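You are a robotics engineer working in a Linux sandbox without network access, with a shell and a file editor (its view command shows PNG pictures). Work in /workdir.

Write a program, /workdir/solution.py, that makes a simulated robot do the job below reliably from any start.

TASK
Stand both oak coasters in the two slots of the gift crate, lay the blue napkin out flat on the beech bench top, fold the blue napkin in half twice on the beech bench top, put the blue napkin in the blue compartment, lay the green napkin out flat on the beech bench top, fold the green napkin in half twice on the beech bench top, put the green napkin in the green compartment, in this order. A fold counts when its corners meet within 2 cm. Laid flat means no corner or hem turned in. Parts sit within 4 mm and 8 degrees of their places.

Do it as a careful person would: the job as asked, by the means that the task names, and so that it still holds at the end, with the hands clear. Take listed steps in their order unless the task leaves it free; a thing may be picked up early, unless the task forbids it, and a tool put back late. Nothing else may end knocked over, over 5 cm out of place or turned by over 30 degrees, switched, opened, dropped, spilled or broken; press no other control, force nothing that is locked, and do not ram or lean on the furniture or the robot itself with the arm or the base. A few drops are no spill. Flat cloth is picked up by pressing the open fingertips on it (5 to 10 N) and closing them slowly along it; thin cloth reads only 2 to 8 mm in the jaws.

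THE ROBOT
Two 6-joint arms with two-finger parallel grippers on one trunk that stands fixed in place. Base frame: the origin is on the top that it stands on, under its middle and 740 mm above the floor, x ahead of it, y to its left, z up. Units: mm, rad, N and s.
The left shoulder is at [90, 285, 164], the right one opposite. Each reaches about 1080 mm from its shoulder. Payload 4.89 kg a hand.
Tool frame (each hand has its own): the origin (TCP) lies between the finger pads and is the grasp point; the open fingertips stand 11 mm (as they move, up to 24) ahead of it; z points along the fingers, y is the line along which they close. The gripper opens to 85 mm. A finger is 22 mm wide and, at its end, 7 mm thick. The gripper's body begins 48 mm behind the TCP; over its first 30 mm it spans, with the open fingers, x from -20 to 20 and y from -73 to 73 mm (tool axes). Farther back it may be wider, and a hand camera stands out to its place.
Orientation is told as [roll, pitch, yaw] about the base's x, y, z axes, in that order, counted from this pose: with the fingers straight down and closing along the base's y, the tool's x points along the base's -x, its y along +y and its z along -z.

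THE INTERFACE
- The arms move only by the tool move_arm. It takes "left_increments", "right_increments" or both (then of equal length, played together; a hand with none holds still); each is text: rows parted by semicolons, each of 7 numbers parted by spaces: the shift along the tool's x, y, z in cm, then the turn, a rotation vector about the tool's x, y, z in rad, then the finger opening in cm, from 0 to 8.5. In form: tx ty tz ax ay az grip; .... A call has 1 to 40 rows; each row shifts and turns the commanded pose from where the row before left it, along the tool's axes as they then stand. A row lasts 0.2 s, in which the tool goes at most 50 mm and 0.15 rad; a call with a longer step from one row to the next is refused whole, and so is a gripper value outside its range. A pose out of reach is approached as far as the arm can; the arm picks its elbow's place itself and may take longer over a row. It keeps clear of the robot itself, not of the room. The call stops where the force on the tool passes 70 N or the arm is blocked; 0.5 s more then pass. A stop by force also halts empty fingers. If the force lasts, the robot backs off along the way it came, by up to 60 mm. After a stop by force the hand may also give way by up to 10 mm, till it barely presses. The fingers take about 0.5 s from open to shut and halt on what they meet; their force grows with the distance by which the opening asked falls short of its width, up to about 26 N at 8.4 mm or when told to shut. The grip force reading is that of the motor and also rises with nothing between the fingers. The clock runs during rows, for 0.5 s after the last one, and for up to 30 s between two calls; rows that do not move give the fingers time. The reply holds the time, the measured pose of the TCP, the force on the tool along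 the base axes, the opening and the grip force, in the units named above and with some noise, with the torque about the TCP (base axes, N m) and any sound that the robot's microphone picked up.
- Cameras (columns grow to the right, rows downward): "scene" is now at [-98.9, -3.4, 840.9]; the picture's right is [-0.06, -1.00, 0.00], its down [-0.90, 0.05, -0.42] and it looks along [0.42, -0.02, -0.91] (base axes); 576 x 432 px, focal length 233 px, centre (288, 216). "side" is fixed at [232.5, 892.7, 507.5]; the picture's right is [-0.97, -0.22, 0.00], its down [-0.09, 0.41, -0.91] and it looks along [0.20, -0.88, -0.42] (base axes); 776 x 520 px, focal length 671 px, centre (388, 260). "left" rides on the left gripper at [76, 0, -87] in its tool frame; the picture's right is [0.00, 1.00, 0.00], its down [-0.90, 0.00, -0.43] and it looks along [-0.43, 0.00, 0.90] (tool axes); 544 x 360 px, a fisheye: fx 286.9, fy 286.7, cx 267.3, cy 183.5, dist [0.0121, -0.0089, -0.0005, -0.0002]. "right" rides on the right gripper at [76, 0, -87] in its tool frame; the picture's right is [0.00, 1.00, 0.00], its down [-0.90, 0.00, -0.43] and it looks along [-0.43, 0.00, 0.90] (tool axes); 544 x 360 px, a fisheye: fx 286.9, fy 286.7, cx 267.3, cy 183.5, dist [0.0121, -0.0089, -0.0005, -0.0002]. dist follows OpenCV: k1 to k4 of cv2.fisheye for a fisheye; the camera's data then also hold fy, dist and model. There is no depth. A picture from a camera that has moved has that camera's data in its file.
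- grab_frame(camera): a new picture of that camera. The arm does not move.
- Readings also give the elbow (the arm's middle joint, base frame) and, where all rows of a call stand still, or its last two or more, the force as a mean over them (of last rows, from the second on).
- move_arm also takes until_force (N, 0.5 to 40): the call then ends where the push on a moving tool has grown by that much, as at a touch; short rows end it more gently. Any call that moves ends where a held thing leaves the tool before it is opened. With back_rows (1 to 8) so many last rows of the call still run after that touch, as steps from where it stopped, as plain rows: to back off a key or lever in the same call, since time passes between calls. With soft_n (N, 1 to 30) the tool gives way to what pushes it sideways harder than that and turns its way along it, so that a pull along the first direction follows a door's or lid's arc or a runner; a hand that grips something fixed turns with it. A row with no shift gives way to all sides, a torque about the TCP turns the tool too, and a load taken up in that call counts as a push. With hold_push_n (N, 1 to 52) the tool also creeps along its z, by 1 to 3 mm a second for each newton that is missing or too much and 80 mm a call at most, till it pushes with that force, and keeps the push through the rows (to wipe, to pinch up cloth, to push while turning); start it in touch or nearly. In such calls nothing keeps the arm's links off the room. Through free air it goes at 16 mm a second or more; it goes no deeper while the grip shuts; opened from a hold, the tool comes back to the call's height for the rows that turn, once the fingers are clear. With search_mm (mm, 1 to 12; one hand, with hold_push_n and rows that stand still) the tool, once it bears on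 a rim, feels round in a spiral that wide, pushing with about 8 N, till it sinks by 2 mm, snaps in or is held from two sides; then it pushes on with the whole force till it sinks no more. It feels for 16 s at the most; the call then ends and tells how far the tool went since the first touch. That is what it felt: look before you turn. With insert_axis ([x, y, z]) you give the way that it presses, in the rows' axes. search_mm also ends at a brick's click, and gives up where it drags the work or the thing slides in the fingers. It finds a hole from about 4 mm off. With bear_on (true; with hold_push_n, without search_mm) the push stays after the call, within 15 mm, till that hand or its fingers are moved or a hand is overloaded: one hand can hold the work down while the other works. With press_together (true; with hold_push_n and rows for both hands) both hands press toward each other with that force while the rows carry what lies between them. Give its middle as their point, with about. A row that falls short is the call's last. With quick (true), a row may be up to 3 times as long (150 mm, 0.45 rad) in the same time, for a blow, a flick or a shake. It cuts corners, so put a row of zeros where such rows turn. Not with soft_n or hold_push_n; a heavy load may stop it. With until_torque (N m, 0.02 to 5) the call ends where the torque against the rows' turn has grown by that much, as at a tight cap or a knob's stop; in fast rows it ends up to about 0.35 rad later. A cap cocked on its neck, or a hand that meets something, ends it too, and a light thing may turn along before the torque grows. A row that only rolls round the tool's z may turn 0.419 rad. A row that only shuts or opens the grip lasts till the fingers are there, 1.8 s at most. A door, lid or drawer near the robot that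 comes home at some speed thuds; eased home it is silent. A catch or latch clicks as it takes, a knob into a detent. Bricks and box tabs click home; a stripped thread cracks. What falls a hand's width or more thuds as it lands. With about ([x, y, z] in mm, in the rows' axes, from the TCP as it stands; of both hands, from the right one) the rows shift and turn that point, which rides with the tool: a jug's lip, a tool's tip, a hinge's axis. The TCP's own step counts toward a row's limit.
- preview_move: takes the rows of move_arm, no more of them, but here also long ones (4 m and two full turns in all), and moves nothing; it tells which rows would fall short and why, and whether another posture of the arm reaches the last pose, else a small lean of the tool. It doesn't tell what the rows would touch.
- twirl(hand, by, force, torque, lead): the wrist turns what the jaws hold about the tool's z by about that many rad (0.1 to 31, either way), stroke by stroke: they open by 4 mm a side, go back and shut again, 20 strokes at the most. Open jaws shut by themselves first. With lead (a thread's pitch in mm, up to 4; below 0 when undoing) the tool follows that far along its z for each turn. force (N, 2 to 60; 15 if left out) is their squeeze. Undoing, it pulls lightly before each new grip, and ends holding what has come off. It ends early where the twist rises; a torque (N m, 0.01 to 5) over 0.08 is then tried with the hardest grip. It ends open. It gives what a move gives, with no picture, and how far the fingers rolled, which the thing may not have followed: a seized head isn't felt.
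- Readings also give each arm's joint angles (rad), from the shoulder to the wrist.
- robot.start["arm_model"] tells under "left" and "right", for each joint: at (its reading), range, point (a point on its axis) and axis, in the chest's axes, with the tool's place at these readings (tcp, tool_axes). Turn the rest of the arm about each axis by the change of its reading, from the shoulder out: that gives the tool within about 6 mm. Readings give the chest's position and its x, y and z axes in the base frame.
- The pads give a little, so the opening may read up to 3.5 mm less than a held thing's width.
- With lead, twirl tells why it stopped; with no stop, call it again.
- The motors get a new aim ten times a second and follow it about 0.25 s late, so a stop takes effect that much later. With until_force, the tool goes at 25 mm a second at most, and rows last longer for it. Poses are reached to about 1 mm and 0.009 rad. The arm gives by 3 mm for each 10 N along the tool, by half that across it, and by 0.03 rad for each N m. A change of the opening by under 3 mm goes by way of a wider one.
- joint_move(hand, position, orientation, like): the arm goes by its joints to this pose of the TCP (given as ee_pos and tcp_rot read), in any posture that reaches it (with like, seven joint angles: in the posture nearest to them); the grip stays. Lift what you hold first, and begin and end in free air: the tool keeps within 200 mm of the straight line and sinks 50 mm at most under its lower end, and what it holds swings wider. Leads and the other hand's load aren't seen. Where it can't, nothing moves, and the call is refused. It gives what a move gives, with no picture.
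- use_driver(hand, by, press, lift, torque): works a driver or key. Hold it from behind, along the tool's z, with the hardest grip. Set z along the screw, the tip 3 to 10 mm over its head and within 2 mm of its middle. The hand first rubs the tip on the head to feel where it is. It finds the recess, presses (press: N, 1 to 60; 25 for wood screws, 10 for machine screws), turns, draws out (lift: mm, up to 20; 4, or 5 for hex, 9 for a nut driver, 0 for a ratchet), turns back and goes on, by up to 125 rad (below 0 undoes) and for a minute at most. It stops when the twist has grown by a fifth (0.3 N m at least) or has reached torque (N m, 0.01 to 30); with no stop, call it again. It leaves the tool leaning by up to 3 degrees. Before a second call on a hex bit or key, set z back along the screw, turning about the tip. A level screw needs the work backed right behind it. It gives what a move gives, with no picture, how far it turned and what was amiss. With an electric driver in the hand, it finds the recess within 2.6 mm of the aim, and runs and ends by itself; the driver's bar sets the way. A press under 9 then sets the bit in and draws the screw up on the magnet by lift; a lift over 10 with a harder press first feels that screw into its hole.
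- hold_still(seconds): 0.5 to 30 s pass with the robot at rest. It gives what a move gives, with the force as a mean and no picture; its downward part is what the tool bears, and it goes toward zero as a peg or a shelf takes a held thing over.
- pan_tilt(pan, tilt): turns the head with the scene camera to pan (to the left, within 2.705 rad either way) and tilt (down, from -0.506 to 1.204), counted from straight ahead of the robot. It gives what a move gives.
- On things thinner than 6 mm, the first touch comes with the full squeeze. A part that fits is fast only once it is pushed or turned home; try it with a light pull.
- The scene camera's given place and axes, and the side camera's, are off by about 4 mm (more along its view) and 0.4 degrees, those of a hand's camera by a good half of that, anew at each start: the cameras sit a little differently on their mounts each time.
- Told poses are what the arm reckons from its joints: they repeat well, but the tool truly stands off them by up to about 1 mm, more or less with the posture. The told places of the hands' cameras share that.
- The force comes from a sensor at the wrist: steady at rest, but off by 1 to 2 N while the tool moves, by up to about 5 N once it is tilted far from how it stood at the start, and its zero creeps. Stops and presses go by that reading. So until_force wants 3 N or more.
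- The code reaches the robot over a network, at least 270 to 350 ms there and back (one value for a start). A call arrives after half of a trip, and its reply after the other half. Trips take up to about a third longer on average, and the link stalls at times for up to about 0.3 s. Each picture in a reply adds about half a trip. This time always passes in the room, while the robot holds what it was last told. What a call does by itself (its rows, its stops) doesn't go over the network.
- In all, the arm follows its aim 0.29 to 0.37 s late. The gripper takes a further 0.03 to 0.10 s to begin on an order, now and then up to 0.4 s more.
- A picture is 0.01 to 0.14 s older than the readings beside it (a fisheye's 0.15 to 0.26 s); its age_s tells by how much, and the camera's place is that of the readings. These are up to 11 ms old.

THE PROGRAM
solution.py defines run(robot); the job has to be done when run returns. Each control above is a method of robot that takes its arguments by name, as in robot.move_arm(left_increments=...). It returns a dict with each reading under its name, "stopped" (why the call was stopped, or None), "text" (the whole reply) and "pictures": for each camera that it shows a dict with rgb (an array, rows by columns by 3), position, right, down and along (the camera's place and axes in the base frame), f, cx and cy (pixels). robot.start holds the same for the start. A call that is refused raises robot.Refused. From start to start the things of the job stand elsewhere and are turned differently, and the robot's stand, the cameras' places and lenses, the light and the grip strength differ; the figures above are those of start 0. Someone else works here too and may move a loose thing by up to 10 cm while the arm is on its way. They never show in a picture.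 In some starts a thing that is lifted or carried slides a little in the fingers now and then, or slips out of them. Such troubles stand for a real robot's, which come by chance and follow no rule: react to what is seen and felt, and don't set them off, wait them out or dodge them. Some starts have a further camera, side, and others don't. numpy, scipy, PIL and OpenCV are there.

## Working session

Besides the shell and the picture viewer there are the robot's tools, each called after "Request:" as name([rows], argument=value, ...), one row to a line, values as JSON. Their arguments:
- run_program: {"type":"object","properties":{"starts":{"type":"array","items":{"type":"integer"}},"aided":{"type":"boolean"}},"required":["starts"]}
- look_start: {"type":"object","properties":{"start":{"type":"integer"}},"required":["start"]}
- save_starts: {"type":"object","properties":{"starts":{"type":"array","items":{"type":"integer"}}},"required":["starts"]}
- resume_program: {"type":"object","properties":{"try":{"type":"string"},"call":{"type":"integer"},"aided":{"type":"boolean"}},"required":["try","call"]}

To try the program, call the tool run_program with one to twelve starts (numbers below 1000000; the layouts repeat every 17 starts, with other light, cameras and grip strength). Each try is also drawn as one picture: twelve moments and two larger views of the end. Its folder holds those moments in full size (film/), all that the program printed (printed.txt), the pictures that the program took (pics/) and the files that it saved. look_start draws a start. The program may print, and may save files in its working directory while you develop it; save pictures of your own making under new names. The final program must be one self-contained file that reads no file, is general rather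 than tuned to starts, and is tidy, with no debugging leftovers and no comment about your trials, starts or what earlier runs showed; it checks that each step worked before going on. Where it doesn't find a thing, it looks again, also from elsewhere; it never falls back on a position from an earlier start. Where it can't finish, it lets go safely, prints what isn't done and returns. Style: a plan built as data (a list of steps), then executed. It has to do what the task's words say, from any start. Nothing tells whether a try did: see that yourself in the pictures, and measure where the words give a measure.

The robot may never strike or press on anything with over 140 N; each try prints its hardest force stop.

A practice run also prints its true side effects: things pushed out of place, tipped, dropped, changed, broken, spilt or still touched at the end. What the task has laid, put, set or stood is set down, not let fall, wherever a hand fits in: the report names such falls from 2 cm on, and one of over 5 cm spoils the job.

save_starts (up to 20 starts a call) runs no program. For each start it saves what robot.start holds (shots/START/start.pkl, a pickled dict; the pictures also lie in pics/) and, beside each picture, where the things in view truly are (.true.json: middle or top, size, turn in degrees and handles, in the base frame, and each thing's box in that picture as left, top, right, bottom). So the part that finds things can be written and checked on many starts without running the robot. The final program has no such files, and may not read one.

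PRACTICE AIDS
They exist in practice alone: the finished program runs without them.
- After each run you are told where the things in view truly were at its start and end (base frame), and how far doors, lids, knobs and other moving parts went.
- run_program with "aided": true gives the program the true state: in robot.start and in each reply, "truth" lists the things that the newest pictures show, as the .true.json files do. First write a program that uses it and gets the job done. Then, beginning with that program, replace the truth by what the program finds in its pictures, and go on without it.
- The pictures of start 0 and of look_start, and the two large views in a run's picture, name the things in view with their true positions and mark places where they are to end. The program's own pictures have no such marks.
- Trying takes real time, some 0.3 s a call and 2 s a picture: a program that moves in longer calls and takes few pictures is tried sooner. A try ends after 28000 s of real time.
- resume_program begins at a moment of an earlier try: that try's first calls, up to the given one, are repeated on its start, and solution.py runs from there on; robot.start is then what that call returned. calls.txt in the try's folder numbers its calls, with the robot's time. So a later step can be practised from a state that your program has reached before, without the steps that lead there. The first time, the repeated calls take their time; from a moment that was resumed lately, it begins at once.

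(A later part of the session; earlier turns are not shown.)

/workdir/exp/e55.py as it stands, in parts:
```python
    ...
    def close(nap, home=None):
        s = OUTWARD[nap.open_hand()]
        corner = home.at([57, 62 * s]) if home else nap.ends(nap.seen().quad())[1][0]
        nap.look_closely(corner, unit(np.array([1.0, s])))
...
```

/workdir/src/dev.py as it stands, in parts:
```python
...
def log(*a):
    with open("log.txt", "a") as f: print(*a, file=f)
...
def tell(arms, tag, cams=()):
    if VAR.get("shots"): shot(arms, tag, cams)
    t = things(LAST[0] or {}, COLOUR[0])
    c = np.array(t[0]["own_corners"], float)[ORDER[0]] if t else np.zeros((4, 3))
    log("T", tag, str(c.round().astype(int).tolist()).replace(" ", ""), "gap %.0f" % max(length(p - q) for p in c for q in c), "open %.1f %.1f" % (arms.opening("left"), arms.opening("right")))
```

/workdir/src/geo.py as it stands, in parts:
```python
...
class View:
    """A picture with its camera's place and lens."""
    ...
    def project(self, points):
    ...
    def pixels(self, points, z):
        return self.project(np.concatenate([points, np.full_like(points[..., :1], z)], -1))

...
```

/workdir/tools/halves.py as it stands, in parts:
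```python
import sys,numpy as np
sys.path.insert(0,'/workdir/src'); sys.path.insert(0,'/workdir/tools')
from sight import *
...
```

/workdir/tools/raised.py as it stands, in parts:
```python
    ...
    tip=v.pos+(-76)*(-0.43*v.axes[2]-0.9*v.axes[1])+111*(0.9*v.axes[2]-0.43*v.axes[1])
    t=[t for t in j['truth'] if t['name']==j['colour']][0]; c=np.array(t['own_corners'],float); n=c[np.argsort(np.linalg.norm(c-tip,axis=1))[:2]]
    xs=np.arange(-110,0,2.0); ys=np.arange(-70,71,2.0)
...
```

```bash
cd /workdir; cat src/motion.py; cat tools/crop.py
```

```text
from geo import *  #src
# ---------------------------------------------------------------- moving the arms

HANDS = ("left", "right")
OUTWARD = {"left": 1.0, "right": -1.0}
OTHER = {"left": "right", "right": "left"}
ARM_BASE = {hand: np.array([60.0, 420.0 * OUTWARD[hand]]) for hand in HANDS}
FINGERS_DOWN = np.diag([-1.0, 1.0, -1.0])
OPEN = 85.0
TIP = 24.0  # how far the shut fingertips stand ahead of the TCP


def turned(yaw=0.0, pitch=0.0, roll=0.0):
    """Tool axes for an orientation as the robot tells it."""
    return Rotation.from_euler("xyz", [roll, pitch, yaw]).as_matrix() @ FINGERS_DOWN


def turn_between(a, b):
    return Rotation.from_matrix(a.T @ b).as_rotvec()


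def tip_ahead(opening):
    """How far the fingertips stand ahead of the TCP."""
    return np.sqrt(56.8 ** 2 - (opening / 2 - 5.4) ** 2) - 32.0


def mid_yaw(hand, pos):
    """The yaw at which the last wrist joint is in the middle of its range, with the tool upright at pos."""
    reach = np.asarray(pos)[:2] - ARM_BASE[hand]
    return bearing(reach) + OUTWARD[hand] * np.arcsin(min(127.0 / length(reach), 1.0))


def ramp(rows):
    """Parts of a way, for a move that speeds up and slows down and needs so many rows at full speed."""
    speeds = np.ones(int(np.ceil(rows)) + 1)
    speeds[[0, -1]] = 0.5
    return np.cumsum(speeds) / speeds.sum()


class Pose:
    """A tool pose with a finger opening."""

    def __init__(self, pos, axes, grip):
        self.pos, self.axes, self.grip = np.array(pos, float), axes, float(grip)

    def but(self, by=0.0, z=None, axes=None, grip=None):
        new = Pose(self.pos + by, self.axes if axes is None else axes, self.grip if grip is None else grip)
        if z is not None:
            new.pos[2] = z
        return new

    def spun(self, angle):
        return self.but(axes=spin(angle) @ self.axes)

    def toward(self, other, part):
        turn = Rotation.from_rotvec(turn_between(self.axes, other.axes) * part).as_matrix()
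        return Pose(self.pos + (other.pos - self.pos) * part, self.axes @ turn,
                    self.grip + (other.grip - self.grip) * part)

    def yaw(self, hand):
        """The yaw, unwrapped to lie within the range of that hand's wrist."""
        return nearest_angle(bearing(-self.axes[:, 0]), mid_yaw(hand, self.pos))

    def fingertips(self):
        return self.pos + self.axes[:, 2] * tip_ahead(self.grip)


def parked(hand):
    return Pose([330, 290 * OUTWARD[hand], 300], turned(-0.8 * OUTWARD[hand]), OPEN)


def halfway(hand):
    """A pose between an upright tool and one that looks across to the other hand."""
    return Pose([330, 150 * OUTWARD[hand], 310], turned(-1.08 * OUTWARD[hand], -0.5), OPEN)


def rows_text(start, poses):
    rows = []
    for pose in poses:
        shift = start.axes.T @ (pose.pos - start.pos) / 10
        values = [*shift, *turn_between(start.axes, pose.axes), np.clip(pose.grip, 0, OPEN) / 10]
        rows.append(" ".join(f"{value:.5f}" for value in values))
        start = pose
    return ";".join(rows)


def straight_tracks(start, goals, step, turn):
    """Even rows from the start poses to the goals."""
    count = int(np.ceil(max(max(length(goal.pos - start[hand].pos) / step, 1e-6,
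                                length(turn_between(start[hand].axes, goal.axes)) / turn)
                            for hand, goal in goals.items())))
    return {hand: [start[hand].toward(goal, (i + 1) / count) for i in range(count)] for hand, goal in goals.items()}


def gentle_tracks(start, goals, step, turn):
    """Rows that begin and end slowly and turn each wrist the way round that its range allows."""
    ways, count = {}, 2
    for hand, goal in goals.items():
        swing = goal.yaw(hand) - start[hand].yaw(hand)
        unswung = goal.spun(-swing)
        ways[hand] = (unswung, swing)
        angle = np.hypot(swing, length(turn_between(start[hand].axes, unswung.axes)))
        count = max(count, length(goal.pos - start[hand].pos) / step, angle / turn)
    return {hand: [start[hand].toward(unswung, part).spun(swing * part) for part in ramp(count)]
            for hand, (unswung, swing) in ways.items()}


class Arms:
    """Both arms, moved by absolute poses. A leg is a dict that gives a pose for each hand that moves."""

    def __init__(self, robot):
        self.robot, self.reply = robot, robot.start
        self.aim = {hand: self.measured(hand) for hand in HANDS}
        self.holding = {}  # for each hand that holds something, the opening below which it has lost it

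    def opening(self, hand):
        return self.reply[hand + "_opening"]

    def measured(self, hand):
        roll, pitch, yaw = self.reply[hand + "_tcp_rot"]
        return Pose(self.reply[hand + "_ee_pos"], turned(yaw, pitch, roll), min(self.opening(hand), OPEN))

    def play(self, tracks, **options):
        """Sends one pose a row for each hand named; tells whether a touch that was watched for ended it."""
        count = len(next(iter(tracks.values())))
        for first in range(0, count, 40):
            part = {hand: track[first:first + 40] for hand, track in tracks.items()}
            texts = {hand + "_increments": rows_text(self.aim[hand], part[hand]) for hand in part}
            self.reply = self.robot.move_arm(**texts, **options)
            stop = self.reply["stopped"]
            for hand in part:
                aim, now = part[hand][-1], self.measured(hand)
                astray = length(now.pos - aim.pos) > 8 or length(turn_between(now.axes, aim.axes)) > 0.05
                if astray and not stop and "hold_push_n" not in options: log("ASTRAY", hand, aim.pos, now.pos, self.reply["text"][:200])  #dev
                self.aim[hand] = now.but(grip=aim.grip) if stop or astray or "hold_push_n" in options else aim
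            if stop and "until_force" not in options: log("STOP", stop)  #dev
            self.check_holds()
            if stop and "left the tool" in stop:
                done = first + int(re.search(r"\d+|$", stop).group() or 1)
                rest = [{hand: track[i] for hand, track in tracks.items()} for i in range(done, count)]
                return bool(rest) and self.move(*rest, **options)
            if stop and "until_force" not in options:
                raise Trouble(stop)
            if stop:
                return True
        return False

    def check_holds(self):
        lost = [hand for hand, least in self.holding.items() if self.opening(hand) < least]
        for hand in lost:
            del self.holding[hand]
        if lost:
            raise Trouble(f"the {lost[0]} hand lost its hold")

    def follow(self, legs, make_tracks, step, turn, options):
        hands = [hand for hand in HANDS if any(hand in leg for leg in legs)]
        last, tracks = dict(self.aim), {hand: [] for hand in hands}
        for leg in legs:
            part = make_tracks(last, {hand: leg.get(hand, last[hand]) for hand in hands}, step, turn)
            for hand in hands:
                tracks[hand] += part[hand]
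                last[hand] = part[hand][-1]
        return self.play(tracks, **options)

    def move(self, *legs, step=45.0, turn=0.14, **options):
        """Goes through the legs at an even pace of at most step mm a row."""
        return self.follow(legs, straight_tracks, step, turn, options)

    def route(self, *legs, step=45.0, turn=0.14, **options):
        """Goes through the legs and slows down at the end of each."""
        return self.follow(legs, gentle_tracks, step, turn, options)

    def park(self, hands=HANDS):
        """Opens these hands a little, lifts them clear and takes them aside."""
        eased = {hand: self.aim[hand].but(grip=max(self.opening(hand), 18)) for hand in hands}
        lifted = {hand: pose.but(z=max(pose.pos[2], 220)) for hand, pose in eased.items()}
        upright = {hand: halfway(hand) for hand in hands if self.aim[hand].axes[2, 2] > -0.8}
        self.route(eased, lifted, upright, {hand: parked(hand) for hand in hands})
import sys,glob,os
from PIL import Image, ImageDraw
# crop.py cols scale x0,y0,x1,y1 run_start:pattern ...
cols,sc=int(sys.argv[1]),float(sys.argv[2]); box=[int(a) for a in sys.argv[3].split(',')]
ims=[]
for a in sys.argv[4:]:
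    r,p=a.split(':'); n,s=r.split('_')
    for f in sorted(glob.glob('/workdir/runs/%s_start%s/snaps/*%s*.png'%(n,s,p))):
        i=Image.open(f).convert('RGB').crop(box); i=i.resize((int(i.width*sc),int(i.height*sc)),Image.LANCZOS)
        ImageDraw.Draw(i).text((3,3),f.split('/')[3].split('start')[1]+' '+os.path.basename(f)[:-4],fill=(255,0,255)); ims.append(i)
w,h=ims[0].size
W=Image.new('RGB',(w*cols,h*((len(ims)+cols-1)//cols)))
for k,i in enumerate(ims): W.paste(i,((k%cols)*w,(k//cols)*h))
W.save('/workdir/view/a.png')
```

```bash
cd /workdir; cat > tools/pinch2.py <<'E'
import sys,glob,re,json,numpy as np
for f in sorted(glob.glob('/workdir/runs/%s_start*/log.txt'%sys.argv[1])):
    L=open(f).read().split('\n'); s=f.split('start')[1].split('/')[0]; last=None; n=0
    for i,l in enumerate(L):
        if l.startswith('ACT fold napkin'): n=0
        if l.startswith('T halved'): last=np.array(json.loads(l.split()[2]))
        if l.startswith('ACT fold again'):
            n+=1
            p=[x for x in L[i:i+6] if x.startswith('pinched')]; r=[x for x in L[i:i+8] if x.startswith('T raised')]; b=[x for x in L[i:i+8] if x.startswith('behind')]
            if not p or not r: continue
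            c=np.array(json.loads(re.search(r'TRUE \[\((\[\[.*?\]\])',p[0]).group(1))); top=re.search(r',([\d.]+)\)\]',p[0]).group(1)
            near=c[np.argsort(c[:,0])[:2]]
            print(s,n,'before',last[:2].tolist(),'|',re.search(r't [\d.]+ (.*) TRUE',p[0]).group(1),'|',near.tolist(),'top',top,'| raised',json.loads(r[0].split()[2])[:2],r[0].split('open')[1],b[0] if b else '')
E
python3 tools/pinch2.py 055 | awk '$2==1' | sed 's/, /,/g'; echo; python3 tools/pinch2.py 055 | awk '$2>1' | sed 's/, /,/g'
```

```text
120 1 before [[91,-65,1],[101,-71,8]] | R [140,-57,28] o2.4 f[1,2,2] L [143,36,28] o2.0 f[0,-2,2] | [[130,-71,8],[139,-69,7]] top 19.0 | raised [[117,-15,1],[200,-70,60]]  2.0 2.4 behind 3204
121 1 before [[99,-75,5],[99,-71,10]] | R [146,-56,27] o2.0 f[0,-1,5] L [144,37,27] o3.2 f[0,-1,2] | [[131,-68,12],[142,-76,2]] top 19.0 | raised [[145,-9,1],[204,-75,54]]  3.2 2.0 behind 1392
121 1 before [[95,72,2],[105,73,4]] | L [144,56,26] o8.8 f[-2,4,17] R [148,-35,27] o2.4 f[-2,-4,22] | [[128,71,1],[141,74,4]] top 20.0 | raised [[179,59,27],[201,75,59]]  8.8 2.4 behind 668
122 1 before [[106,-76,1],[103,-73,12]] | R [146,-58,26] o2.9 f[-4,-5,27] L [143,34,27] o2.9 f[-1,1,24] | [[146,-74,1],[146,-74,1]] top 19.0 | raised [[208,-72,56],[207,-73,56]]  2.9 2.9 behind 96
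122 1 before [[99,-73,1],[104,-70,2]] | R [142,-58,27] o2.3 f[0,2,3] L [143,34,28] o3.1 f[0,-1,2] | [[129,-72,1],[140,-71,9]] top 22.0 | raised [[197,-73,45],[203,-72,63]]  3.1 2.3 behind 0
124 1 before [[98,-74,1],[104,-75,2]] | R [145,-59,27] o7.2 f[-1,1,5] L [144,33,27] o2.5 f[0,-3,2] | [[131,-72,1],[141,-74,1]] top 17.0 | raised [[207,-69,38],[205,-69,49]]  2.5 2.9 behind 0
124 1 before [[91,-63,1],[91,-54,2]] | R [138,-48,27] o2.1 f[0,1,6] L [142,43,27] o4.0 f[0,-1,2] | [[129,-70,0],[135,-64,1]] top 24.0 | raised [[196,-73,43],[195,-67,51]]  4.0 2.1 behind 0
125 1 before [[106,-75,1],[102,-73,1]] | R [148,-56,27] o2.0 f[0,0,2] L [145,39,28] o3.2 f[0,0,2] | [[117,-69,1],[137,-73,1]] top 18.0 | raised [[149,-12,1],[199,-69,54]]  3.2 2.0 behind 1724
125 1 before [[99,74,1],[98,72,8]] | L [145,55,28] o4.0 f[0,1,1] R [143,-37,27] o3.6 f[1,0,2] | [[133,74,0],[136,76,1]] top 16.0 | raised [[197,74,42],[196,74,47]]  4.0 3.6 behind 0
126 1 before [[94,-66,1],[95,-72,1]] | R [141,-57,27] o2.1 f[0,1,3] L [140,36,28] o2.4 f[2,-4,2] | [[122,-65,1],[133,-75,0]] top 19.0 | raised [[178,-48,41],[189,-72,52]]  2.4 2.1 behind 12
126 1 before [[96,72,1],[99,72,2]] | L [144,55,28] o2.1 f[1,-2,2] R [144,-38,28] o2.4 f[0,-1,2] | [[110,65,1],[143,74,2]] top 20.0 | raised [[164,-2,1],[205,75,54]]  2.1 2.4 behind 1416
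127 1 before [[96,-74,1],[99,-74,3]] | R [144,-57,27] o2.1 f[1,1,3] L [143,38,28] o2.7 f[0,-1,1] | [[122,-72,1],[140,-76,1]] top 16.0 | raised [[153,-42,23],[202,-74,51]]  2.3 2.1 behind 1300
127 1 before [[97,68,1],[107,74,14]] | L [145,58,26] o2.3 f[-3,5,25] R [147,-31,27] o3.1 f[-2,-4,18] | [[127,67,0],[140,76,0]] top 18.0 | raised [[173,31,3],[193,71,49]]  2.3 3.1 behind 316
128 1 before [[93,-70,1],[85,-58,1]] | R [134,-54,27] o2.8 f[0,0,3] L [141,38,28] o2.0 f[1,-1,11] | [[121,-58,1],[123,-66,0]] top 21.0 | raised [[185,-64,49],[182,-57,50]]  2.0 2.8 behind 0
130 1 before [[95,-74,1],[98,-71,5]] | R [142,-58,28] o2.3 f[0,0,3] L [142,36,28] o2.7 f[1,-1,3] | [[126,-71,1],[142,-75,1]] top 18.0 | raised [[181,-61,46],[202,-74,54]]  2.7 2.3 behind 64
130 1 before [[95,74,1],[98,74,4]] | L [140,58,27] o7.4 f[-1,-1,7] R [142,-33,27] o2.7 f[0,0,2] | [[129,73,1],[137,74,1]] top 16.0 | raised [[199,73,39],[202,75,50]]  3.1 2.7 behind 0
131 1 before [[91,-73,1],[96,-72,2]] | R [139,-57,26] o3.6 f[-4,-3,24] L [141,35,27] o2.3 f[-2,3,19] | [[126,-72,1],[138,-73,1]] top 15.0 | raised [[198,-72,42],[201,-73,55]]  2.3 3.6 behind 0
131 1 before [[85,62,1],[98,57,5]] | L [133,46,28] o2.3 f[-1,1,16] R [141,-44,27] o2.9 f[0,2,2] | [[115,60,1],[131,58,10]] top 22.0 | raised [[180,64,45],[194,63,63]]  2.3 2.9 behind 0

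120 2 before [[105,-23,1],[124,-66,1]] | R [176,-46,27] o3.6 f[-1,1,9] L [172,44,27] o4.0 f[-2,2,23] | [[133,-29,1],[166,-70,7]] top 21.0 | raised [[182,-29,50],[211,-75,53]]  3.6 3.6 behind 380
120 3 before [[110,-29,1],[121,-74,2]] | R [159,-54,27] o2.4 f[0,1,3] L [163,35,28] o4.4 f[-2,-2,6] | [[122,-21,1],[158,-72,10]] top 26.0 | raised [[190,8,26],[214,-73,64]]  4.0 2.4 behind 444
121 2 before [[136,-10,7],[108,-74,1]] | R [162,-49,28] o2.0 f[0,3,8] L [164,41,28] o9.2 f[0,-2,2] | [[142,-11,2],[144,-69,1]] top 23.0 | raised [[182,-27,36],[198,-74,44]]  9.2 2.0 behind 96
121 2 before [[145,66,1],[107,75,1]] | L [156,39,27] o2.0 f[-1,-2,5] R [140,-48,27] o8.0 f[0,-1,8] | [[143,66,1],[154,65,2]] top 20.0 | raised [[203,52,21],[195,68,50]]  2.0 8.0 behind 616
121 3 before [[173,55,6],[130,78,1]] | L [166,32,27] o3.2 f[-2,1,13] R [138,-52,26] o2.8 f[-2,-4,21] | [[158,64,6],[180,51,2]] top 21.0 | raised [[199,50,14],[212,69,50]]  2.4 2.8 behind 1092
125 2 before [[98,-68,1],[113,-76,1]] | R [151,-46,27] o3.2 f[-1,2,2] L [144,43,28] o2.4 f[0,-2,2] | [[133,-56,1],[146,-69,2]] top 20.0 | raised [[199,-57,37],[201,-71,55]]  2.4 3.2 behind 0
126 2 before [[147,6,1],[106,78,1]] | L [155,43,28] o4.5 f[0,-1,3] R [142,-45,28] o2.4 f[1,2,2] | [[141,70,1],[156,9,1]] top 18.0 | raised [[191,-4,6],[204,70,43]]  1.8 2.4 behind 1916
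126 3 before [[182,-1,2],[127,79,1]] | L [166,43,27] o2.1 f[1,-3,2] R [144,-43,28] o3.8 f[1,1,3] | [[172,68,2],[181,-1,1]] top 22.0 | raised [[201,2,21],[225,69,55]]  2.1 3.8 behind 392
127 2 before [[91,-60,1],[105,-77,3]] | R [147,-46,26] o2.3 f[-5,-8,38] L [140,43,26] o3.6 f[-3,3,23] | [[125,-60,1],[144,-73,5]] top 26.0 | raised [[192,-61,33],[198,-76,60]]  3.6 2.3 behind 0
127 2 before [[158,26,1],[110,71,5]] | L [162,44,28] o8.4 f[0,-4,3] R [158,-45,28] o3.6 f[0,2,2] | [[146,67,7],[173,28,0]] top 18.0 | raised [[212,27,38],[197,70,56]]  8.0 3.6 behind 4
```

```bash
cd /workdir; python3 tools/crop.py 3 0.95 0,0,544,360 055_121:024_isallheld 055_121:063_isallheld 055_125:*isallheld 055_127:*isallheld 055_130:*isallheld; ls runs/055_start125/snaps | grep isall; ls runs/055_start127/snaps | grep isall
```

```text
022_isallheld_right.json
022_isallheld_right.png
024_isallheld_right.json
024_isallheld_right.png
066_isallheld_left.json
066_isallheld_left.png
022_isallheld_right.json
022_isallheld_right.png
024_isallheld_right.json
024_isallheld_right.png
062_isallheld_left.json
062_isallheld_left.png
064_isallheld_left.json
064_isallheld_left.png
```

View /workdir/view/a.png

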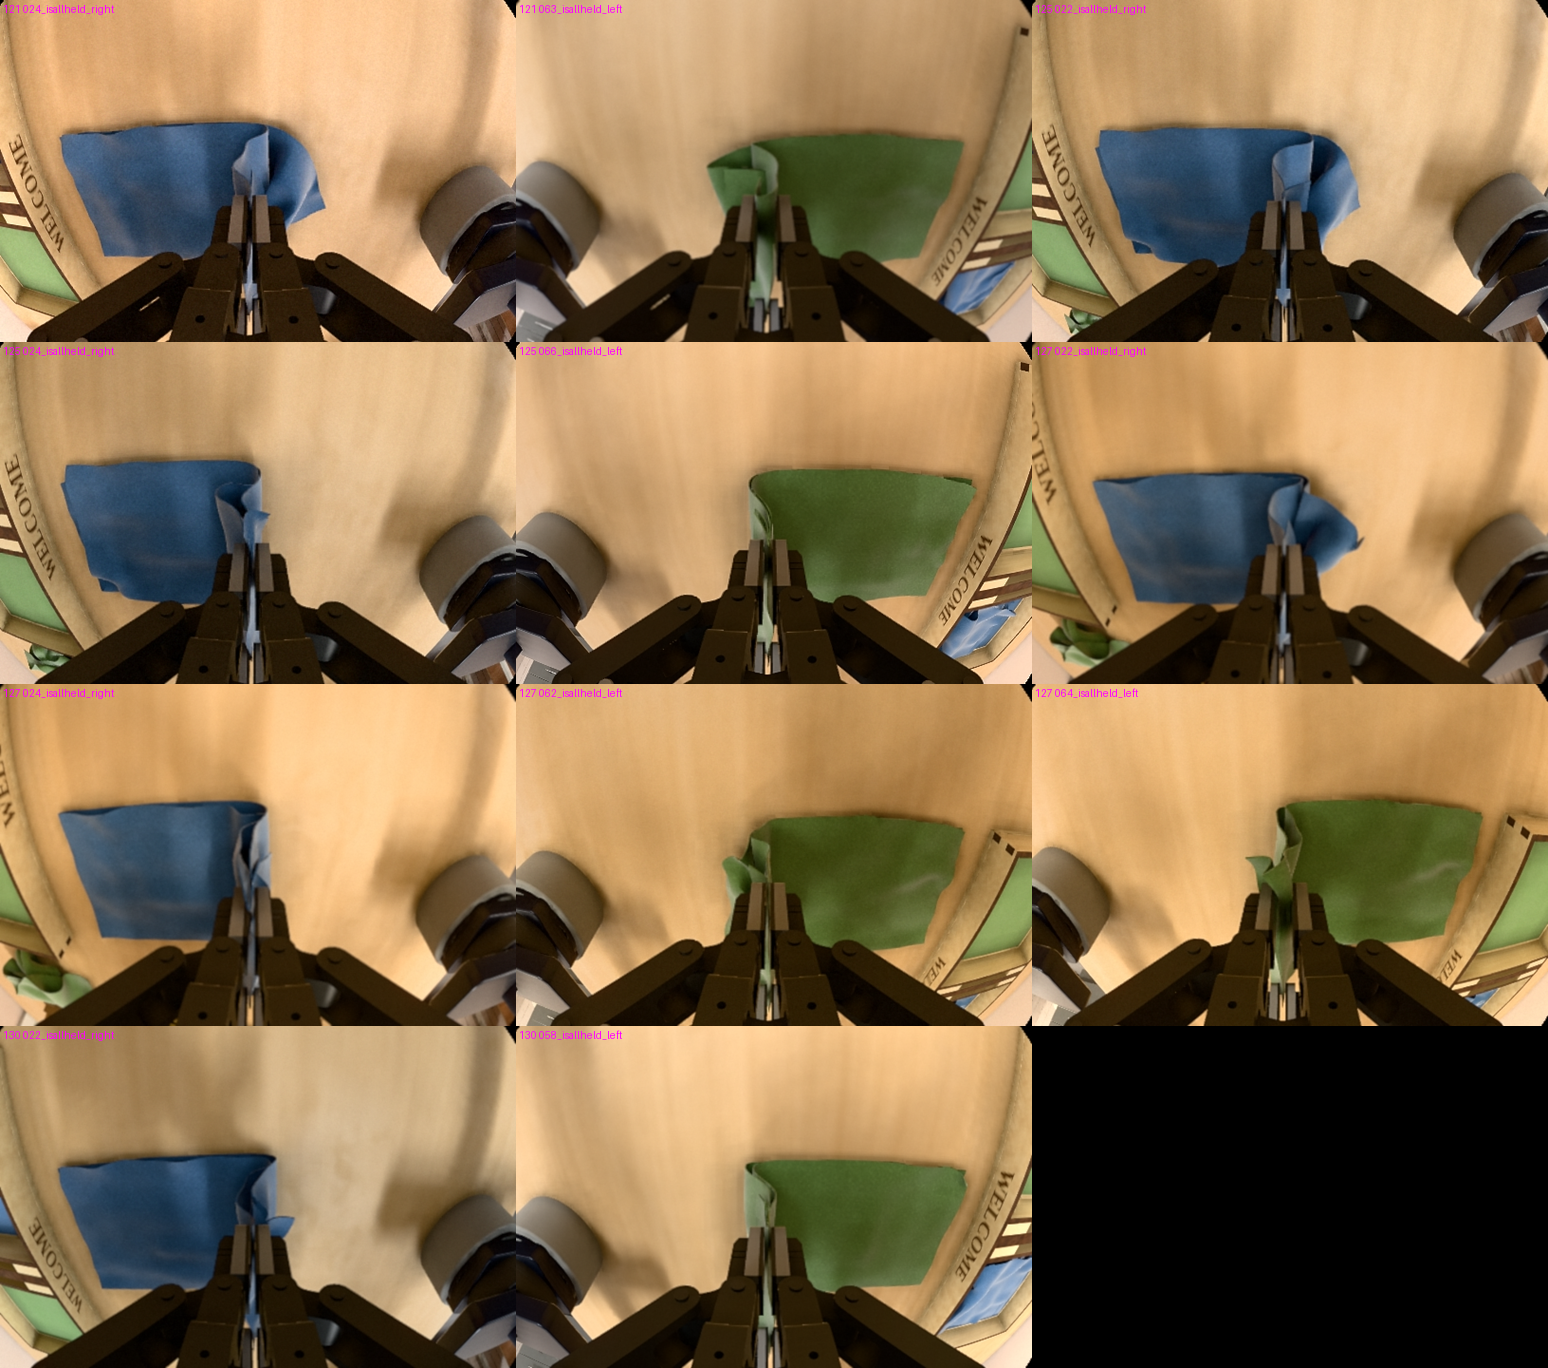

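```bash
cd /workdir; cat src/geo.py | sed -n 1,168p | grep -n "def \|class " ; cat > tools/close.py <<'E'
import sys,glob,json,os,numpy as np,cv2
sys.path.insert(0,'/workdir/src')
from geo import *
from PIL import Image, ImageDraw
# close.py RUN first count cols : ortho close-ups around the true corners
def load(f):
    d=json.load(open(f)); d['rgb']=np.array(Image.open(f[:-5]+'.png').convert('RGB')); return d
items=[]
for r in sorted(glob.glob('/workdir/runs/%s_start*'%sys.argv[1])):
    fs=sorted(glob.glob(r+'/snaps/*lookclosely*.json'))
    allf=sorted(glob.glob(r+'/snaps/*.json'))
    for a,b in zip(fs[::2],fs[1::2]):
        i=allf.index(a); fresh=any('isallheld' in x for x in allf[max(i-3,0):i])
        if fresh or len(sys.argv)>5: items.append((a,b))
first,count,cols=map(int,sys.argv[2:5]); ims=[]
for a,b in items[first:first+count]:
    for f in (a,b):
        d=load(f); v=View(d); t=[t for t in d['truth'] if t['name']==d['colour']][0]; c=np.array(t['own_corners'],float)
        p=v.pixels(c) if hasattr(v,'pixels') else v.project(c)
        p=np.array(p); m=p.mean(0).round().astype(int); R=55; S=3.4
        im=Image.fromarray(d['rgb']).crop((m[0]-R,m[1]-R,m[0]+R,m[1]+R)).resize((int(2*R*S),)*2,Image.BICUBIC); D=ImageDraw.Draw(im)
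        for q,k in zip(p,c):
            x,y=(q-m+R+0.5)*S; D.ellipse((x-2,y-2,x+2,y+2),fill=(255,0,0)); D.text((x+4,y-4),'%d'%k[2],fill=(255,255,0))
        D.text((3,3),f.split('start')[1].split('/')[0]+' '+os.path.basename(f)[:3]+' gap %.0f'%max(np.linalg.norm(x-y) for x in c for y in c),fill=(255,0,255)); ims.append(im)
w,h=ims[0].size
W=Image.new('RGB',(w*cols,h*((len(ims)+cols-1)//cols)))
for k,i in enumerate(ims): W.paste(i,((k%cols)*w,(k//cols)*h))
W.save('/workdir/view/a.png'); print(len(items))
E
sed -n '/^class View/,/^class Place/p' src/geo.py
```

```text
25:class Trouble(Exception):
31:def length(v):
35:def unit(v):
39:def heading(angle):
43:def bearing(v):
47:def left_of(v):
51:def cross(a, b):
55:def nearest_angle(angle, middle, period=2 * np.pi):
59:def spin(angle):
63:def degrees_within(most, step):
67:def grid(*marks):
71:def meeting(a, u, b, v):
76:def fit_line(points):
83:def sides(corners):
87:def side_lengths(corners):
91:def facing(corners, way):
96:class Place:
99:    def __init__(self, middle, yaw, score=0.0):
103:    def at(self, points):
106:    def local(self, points):
109:    def clearance(self, points, half):
114:class View:
117:    def __init__(self, picture):
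126:    def bend(self, theta):
130:    def project(self, points):
139:    def rays(self, pixels):
152:    def on_level(self, pixels, z):
157:    def pixels(self, points, z):
160:    def sample(self, image, points, z):
164:    def blank(self, image, place, half, levels, zoom=1):
class View:
    """A picture with its camera's place and lens."""

    def __init__(self, picture):
        self.rgb = np.ascontiguousarray(picture["rgb"])
        self.pos = np.array(picture["position"], float)
        u, _, vt = np.linalg.svd(np.array([picture["right"], picture["down"], picture["along"]], float))
        self.axes = u @ vt
        self.f = np.array([picture["f"], picture.get("fy", picture["f"])], float)
        self.c = np.array([picture["cx"], picture["cy"]], float)
        self.dist = np.array(picture["dist"], float) if picture.get("model") == "fisheye" else None

    def bend(self, theta):
        t2, k = theta * theta, self.dist
        return theta * (1 + t2 * (k[0] + t2 * (k[1] + t2 * (k[2] + t2 * k[3]))))

    def project(self, points):
        q = (np.asarray(points, float) - self.pos) @ self.axes.T
        if self.dist is None:
            xy = q[..., :2] / np.maximum(q[..., 2:], 1e-3)
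        else:
            r = np.maximum(np.linalg.norm(q[..., :2], axis=-1, keepdims=True), 1e-9)
            xy = q[..., :2] / r * self.bend(np.minimum(np.arctan2(r, q[..., 2:]), 1.5))
        return xy * self.f + self.c

    def rays(self, pixels):
        xy = (np.asarray(pixels, float) - self.c) / self.f
        if self.dist is None:
            d = np.concatenate([xy, np.ones_like(xy[..., :1])], -1)
        else:
            r = np.maximum(np.linalg.norm(xy, axis=-1, keepdims=True), 1e-9)
            theta = r.copy()
            for _ in range(6):
                theta += r - self.bend(theta)
            d = np.concatenate([xy / r * np.sin(theta), np.cos(theta)], -1)
        d = d @ self.axes
        return d / np.linalg.norm(d, axis=-1, keepdims=True)

    def on_level(self, pixels, z):
        """The points of the level z that these pixels show."""
        d = self.rays(pixels)
        return (self.pos + d * ((z - self.pos[2]) / np.minimum(d[..., 2:], -1e-3)))[..., :2]

    def pixels(self, points, z):
        return self.project(np.concatenate([points, np.full_like(points[..., :1], z)], -1))

    def sample(self, image, points, z):
        """An image's values at a grid of points on the level z; zero where the camera does not see them."""
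        return cv2.remap(image, self.pixels(points, z).astype(np.float32), None, cv2.INTER_LINEAR)

    def blank(self, image, place, half, levels, zoom=1):
        """Clears the part of an image, enlarged by zoom, that shows a box."""
        points = place.at(grid(*[np.linspace(-h, h, 9) for h in half]).reshape(-1, 2))
        pixels = np.concatenate([self.pixels(points, z) for z in levels])
        cv2.fillConvexPoly(image, cv2.convexHull(np.round(pixels * zoom).astype(np.int32)), 0)
```

```bash
cd /workdir; python3 tools/close.py 055 0 8 4
```

```text
Traceback (most recent call last):
  File "/workdir/tools/close.py", line 19, in <module>
    p=v.pixels(c) if hasattr(v,'pixels') else v.project(c)
      ~~~~~~~~^^^
TypeError: View.pixels() missing 1 required positional argument: 'z'
```

View /workdir/view/a.png

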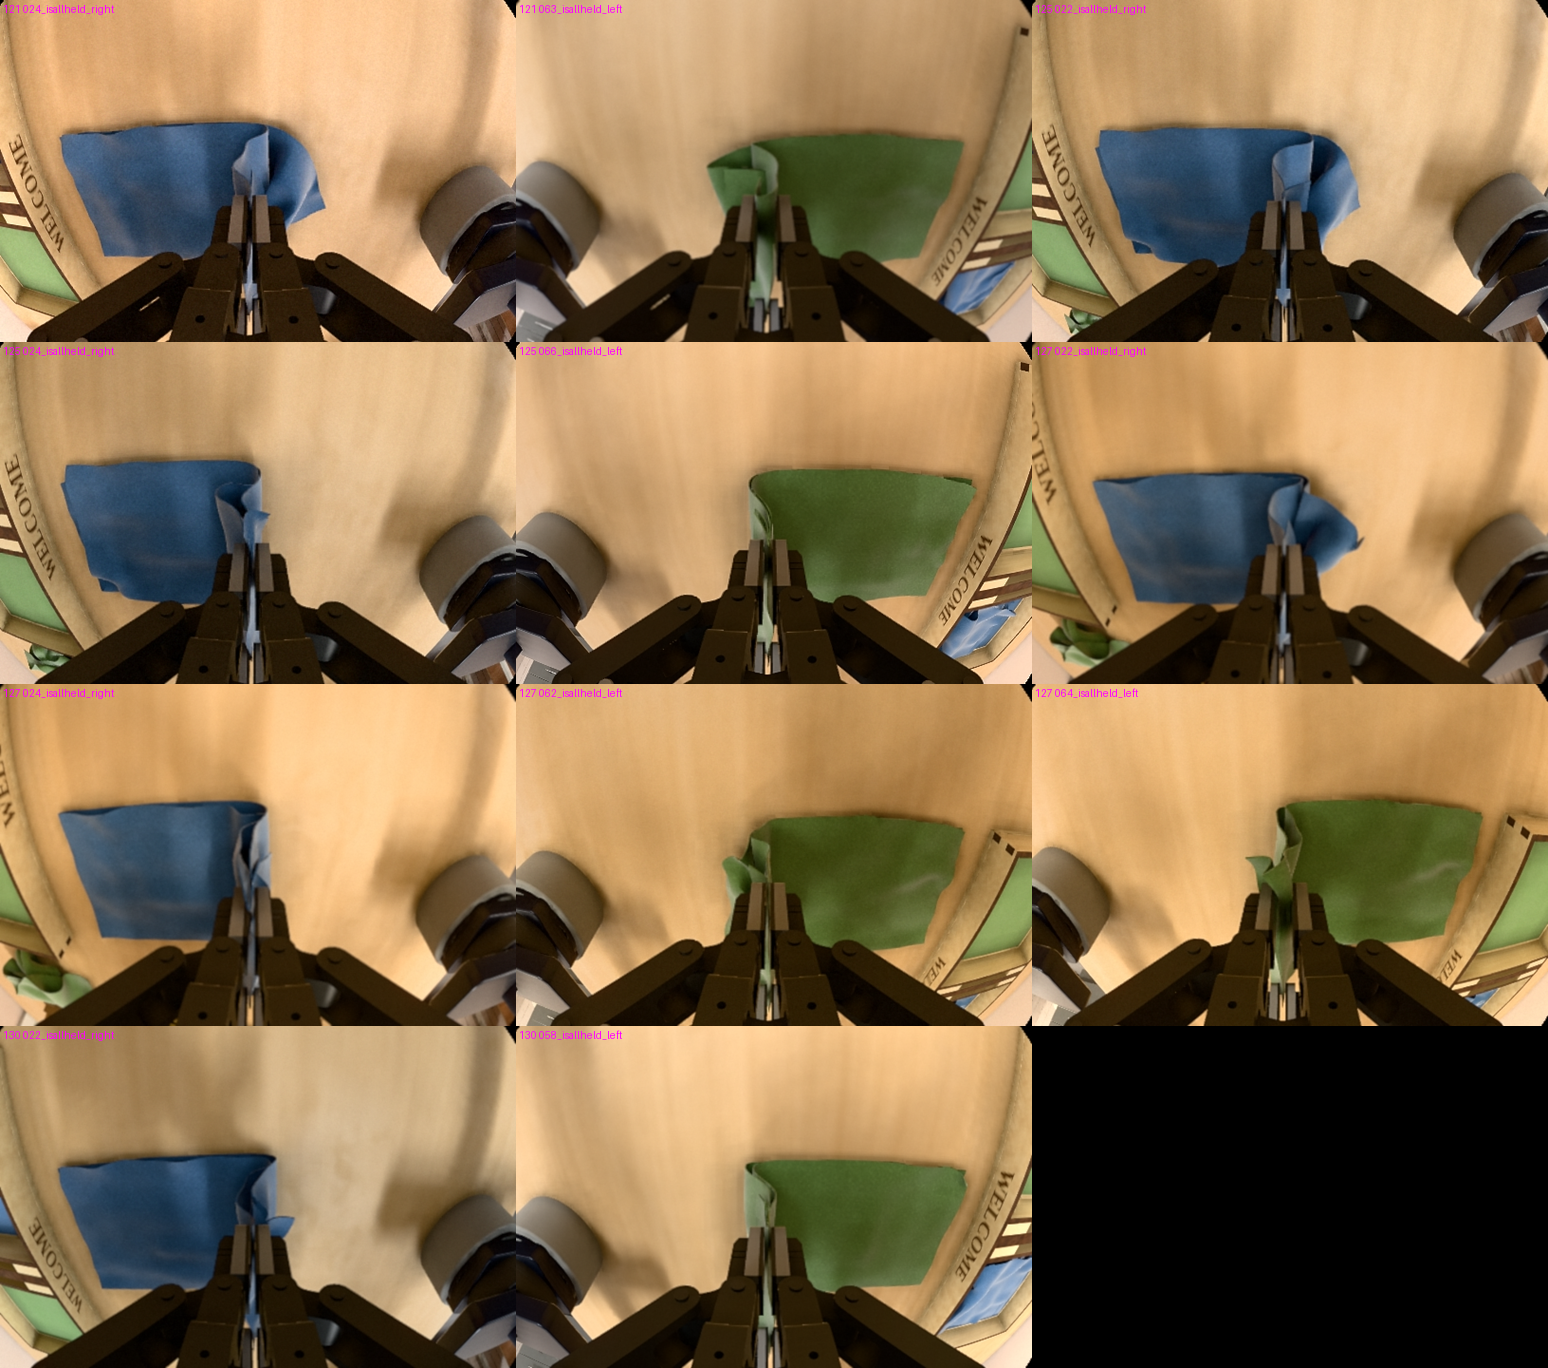

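```bash
cd /workdir; sed -i "s/p=v.pixels(c) if hasattr(v,'pixels') else v.project(c)/p=v.project(c)/" tools/close.py; python3 tools/close.py 055 0 8 4
```

```text
15
```

View /workdir/view/a.png

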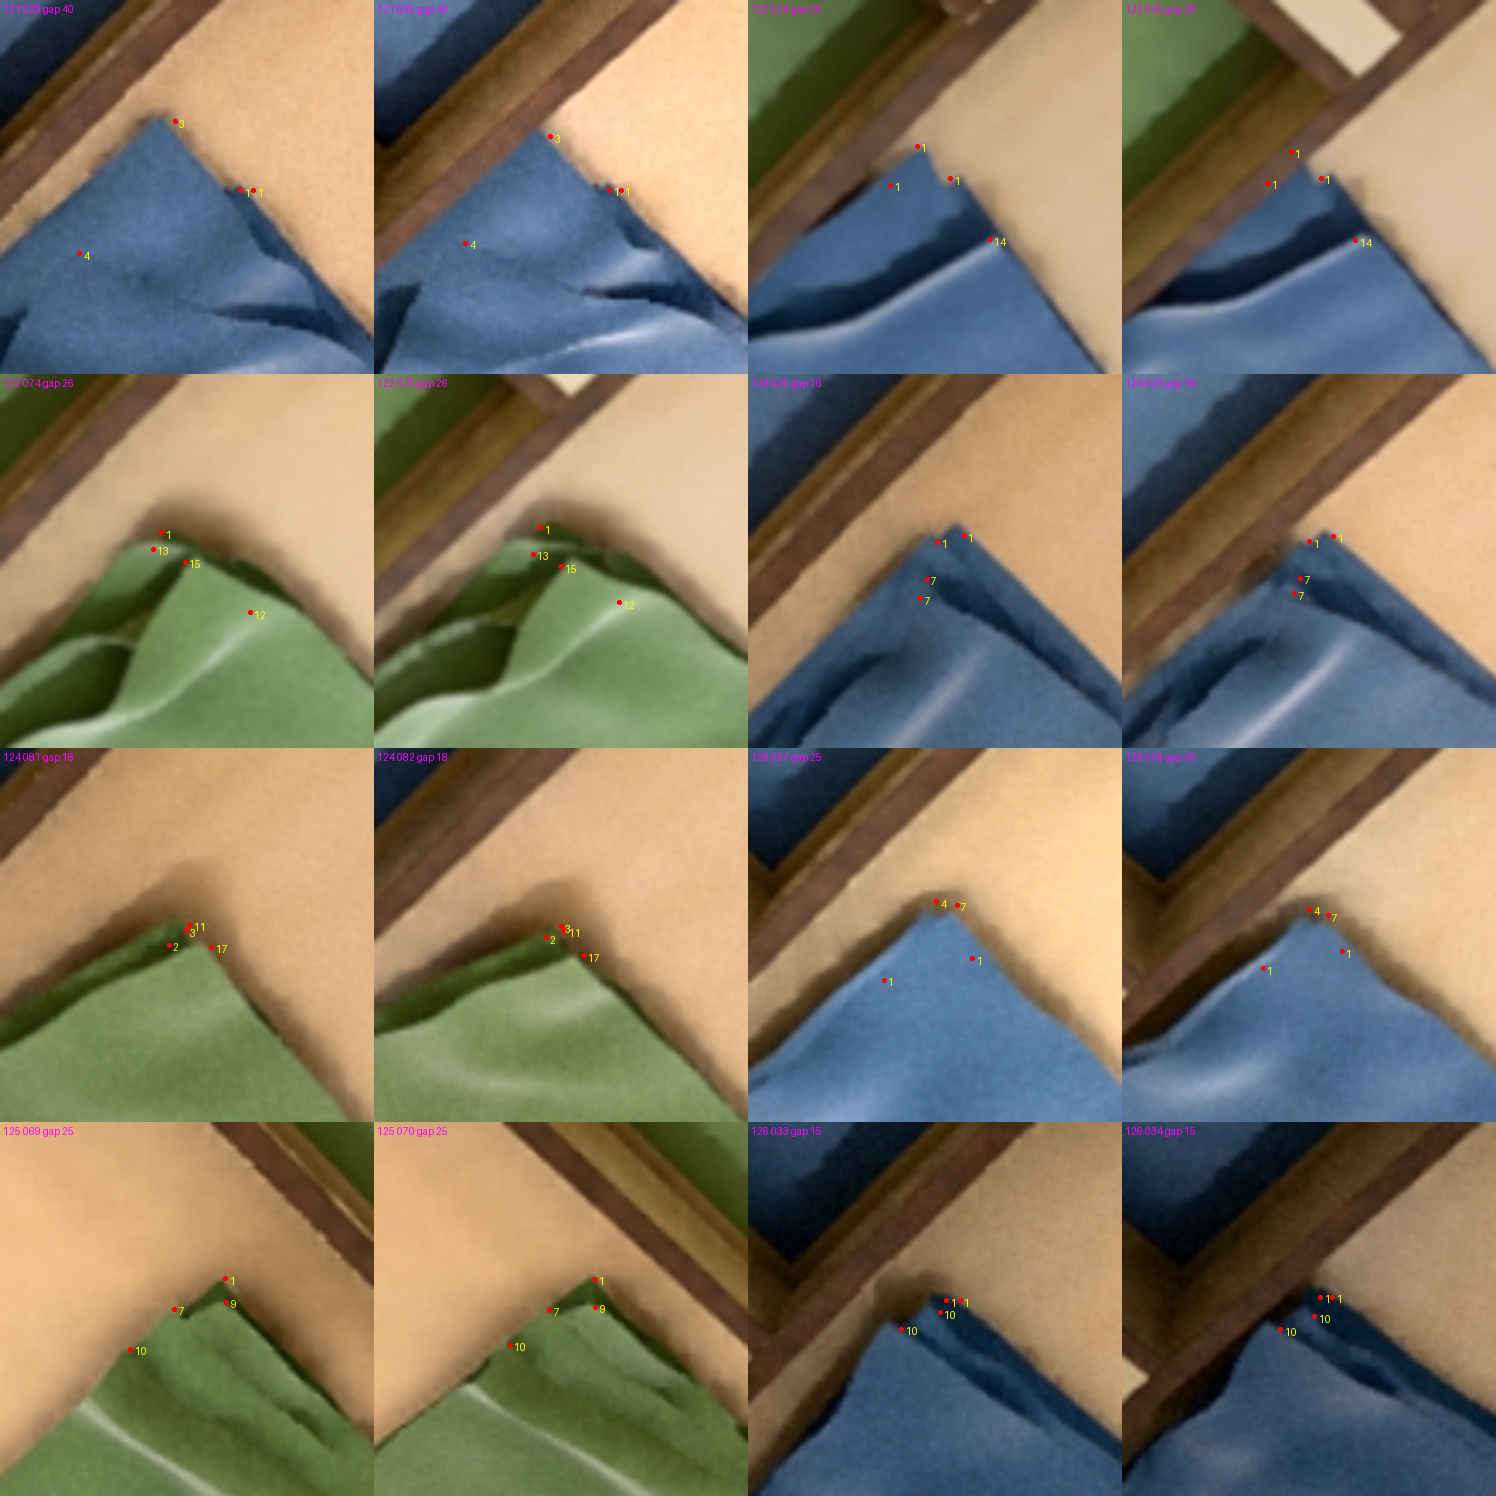

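```bash
cd /workdir
cat > tools/flat1.py <<'E'
import sys,glob,re,json,numpy as np
rows=[]
for run in sys.argv[1:]:
  for f in sorted(glob.glob('/workdir/runs/%s_start*/log.txt'%run)):
    L=open(f).read().split('\n'); s=f.split('start')[1].split('/')[0]; acts=[]
    for i,l in enumerate(L):
        if l.startswith('VAR'): acts=[]; col=l.split()[1]
        if l.startswith('tip '): acts.append('S')
        if l.startswith('hems [('): acts.append('H')
        if l.startswith('SMOOTH'): acts.append('m')
        if l.startswith('STROKE'): acts.append('k')
        if l.startswith('flat?'): fl=l
        if l.startswith('seen area'): se=l
        if l.startswith('T flat'):
            c=np.array(json.loads(l.split()[2])); h=[x for x in L[i:i+16] if x.startswith('T halved')]
            if not h: continue
            hv=[x for x in L[i:i+18] if x.startswith('halved?')]
            h=np.array(json.loads(h[0].split()[2])); n=np.linalg.norm
            sp=[n((c[a]-c[b])[:2]) for a,b in ((0,1),(2,3),(0,2),(1,3))]
            print(run,s,col[0],''.join(acts).ljust(10),'true',np.round(sp).astype(int),'dd %3.0f'%(n(c[0]-c[3])-n(c[1]-c[2])),'z',c[:,2],'|',re.sub(r'\s+',' ',fl[12:]).replace('diagonals',''),se.split()[2],re.search(r'dents (\[.*?\])',se).group(1),'| NT-NB',h[1]-h[0],'FT-FB',h[3]-h[2],'**' if max(n((h[1]-h[0])[:2]),n((h[3]-h[2])[:2]))>13 else '')
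E
python3 tools/flat1.py 047 049 055 | sed 's/  */ /g; s/\[ /[/g'
```

```text
Traceback (most recent call last):
  File "/workdir/tools/flat1.py", line 20, in <module>
    print(run,s,col[0],''.join(acts).ljust(10),'true',np.round(sp).astype(int),'dd %3.0f'%(n(c[0]-c[3])-n(c[1]-c[2])),'z',c[:,2],'|',re.sub(r'\s+',' ',fl[12:]).replace('diagonals',''),se.split()[2],re.search(r'dents (\[.*?\])',se).group(1),'| NT-NB',h[1]-h[0],'FT-FB',h[3]-h[2],'**' if max(n((h[1]-h[0])[:2]),n((h[3]-h[2])[:2]))>13 else '')
                                                                                                                                                       ^^
NameError: name 'fl' is not defined. Did you mean: 'f'?
```

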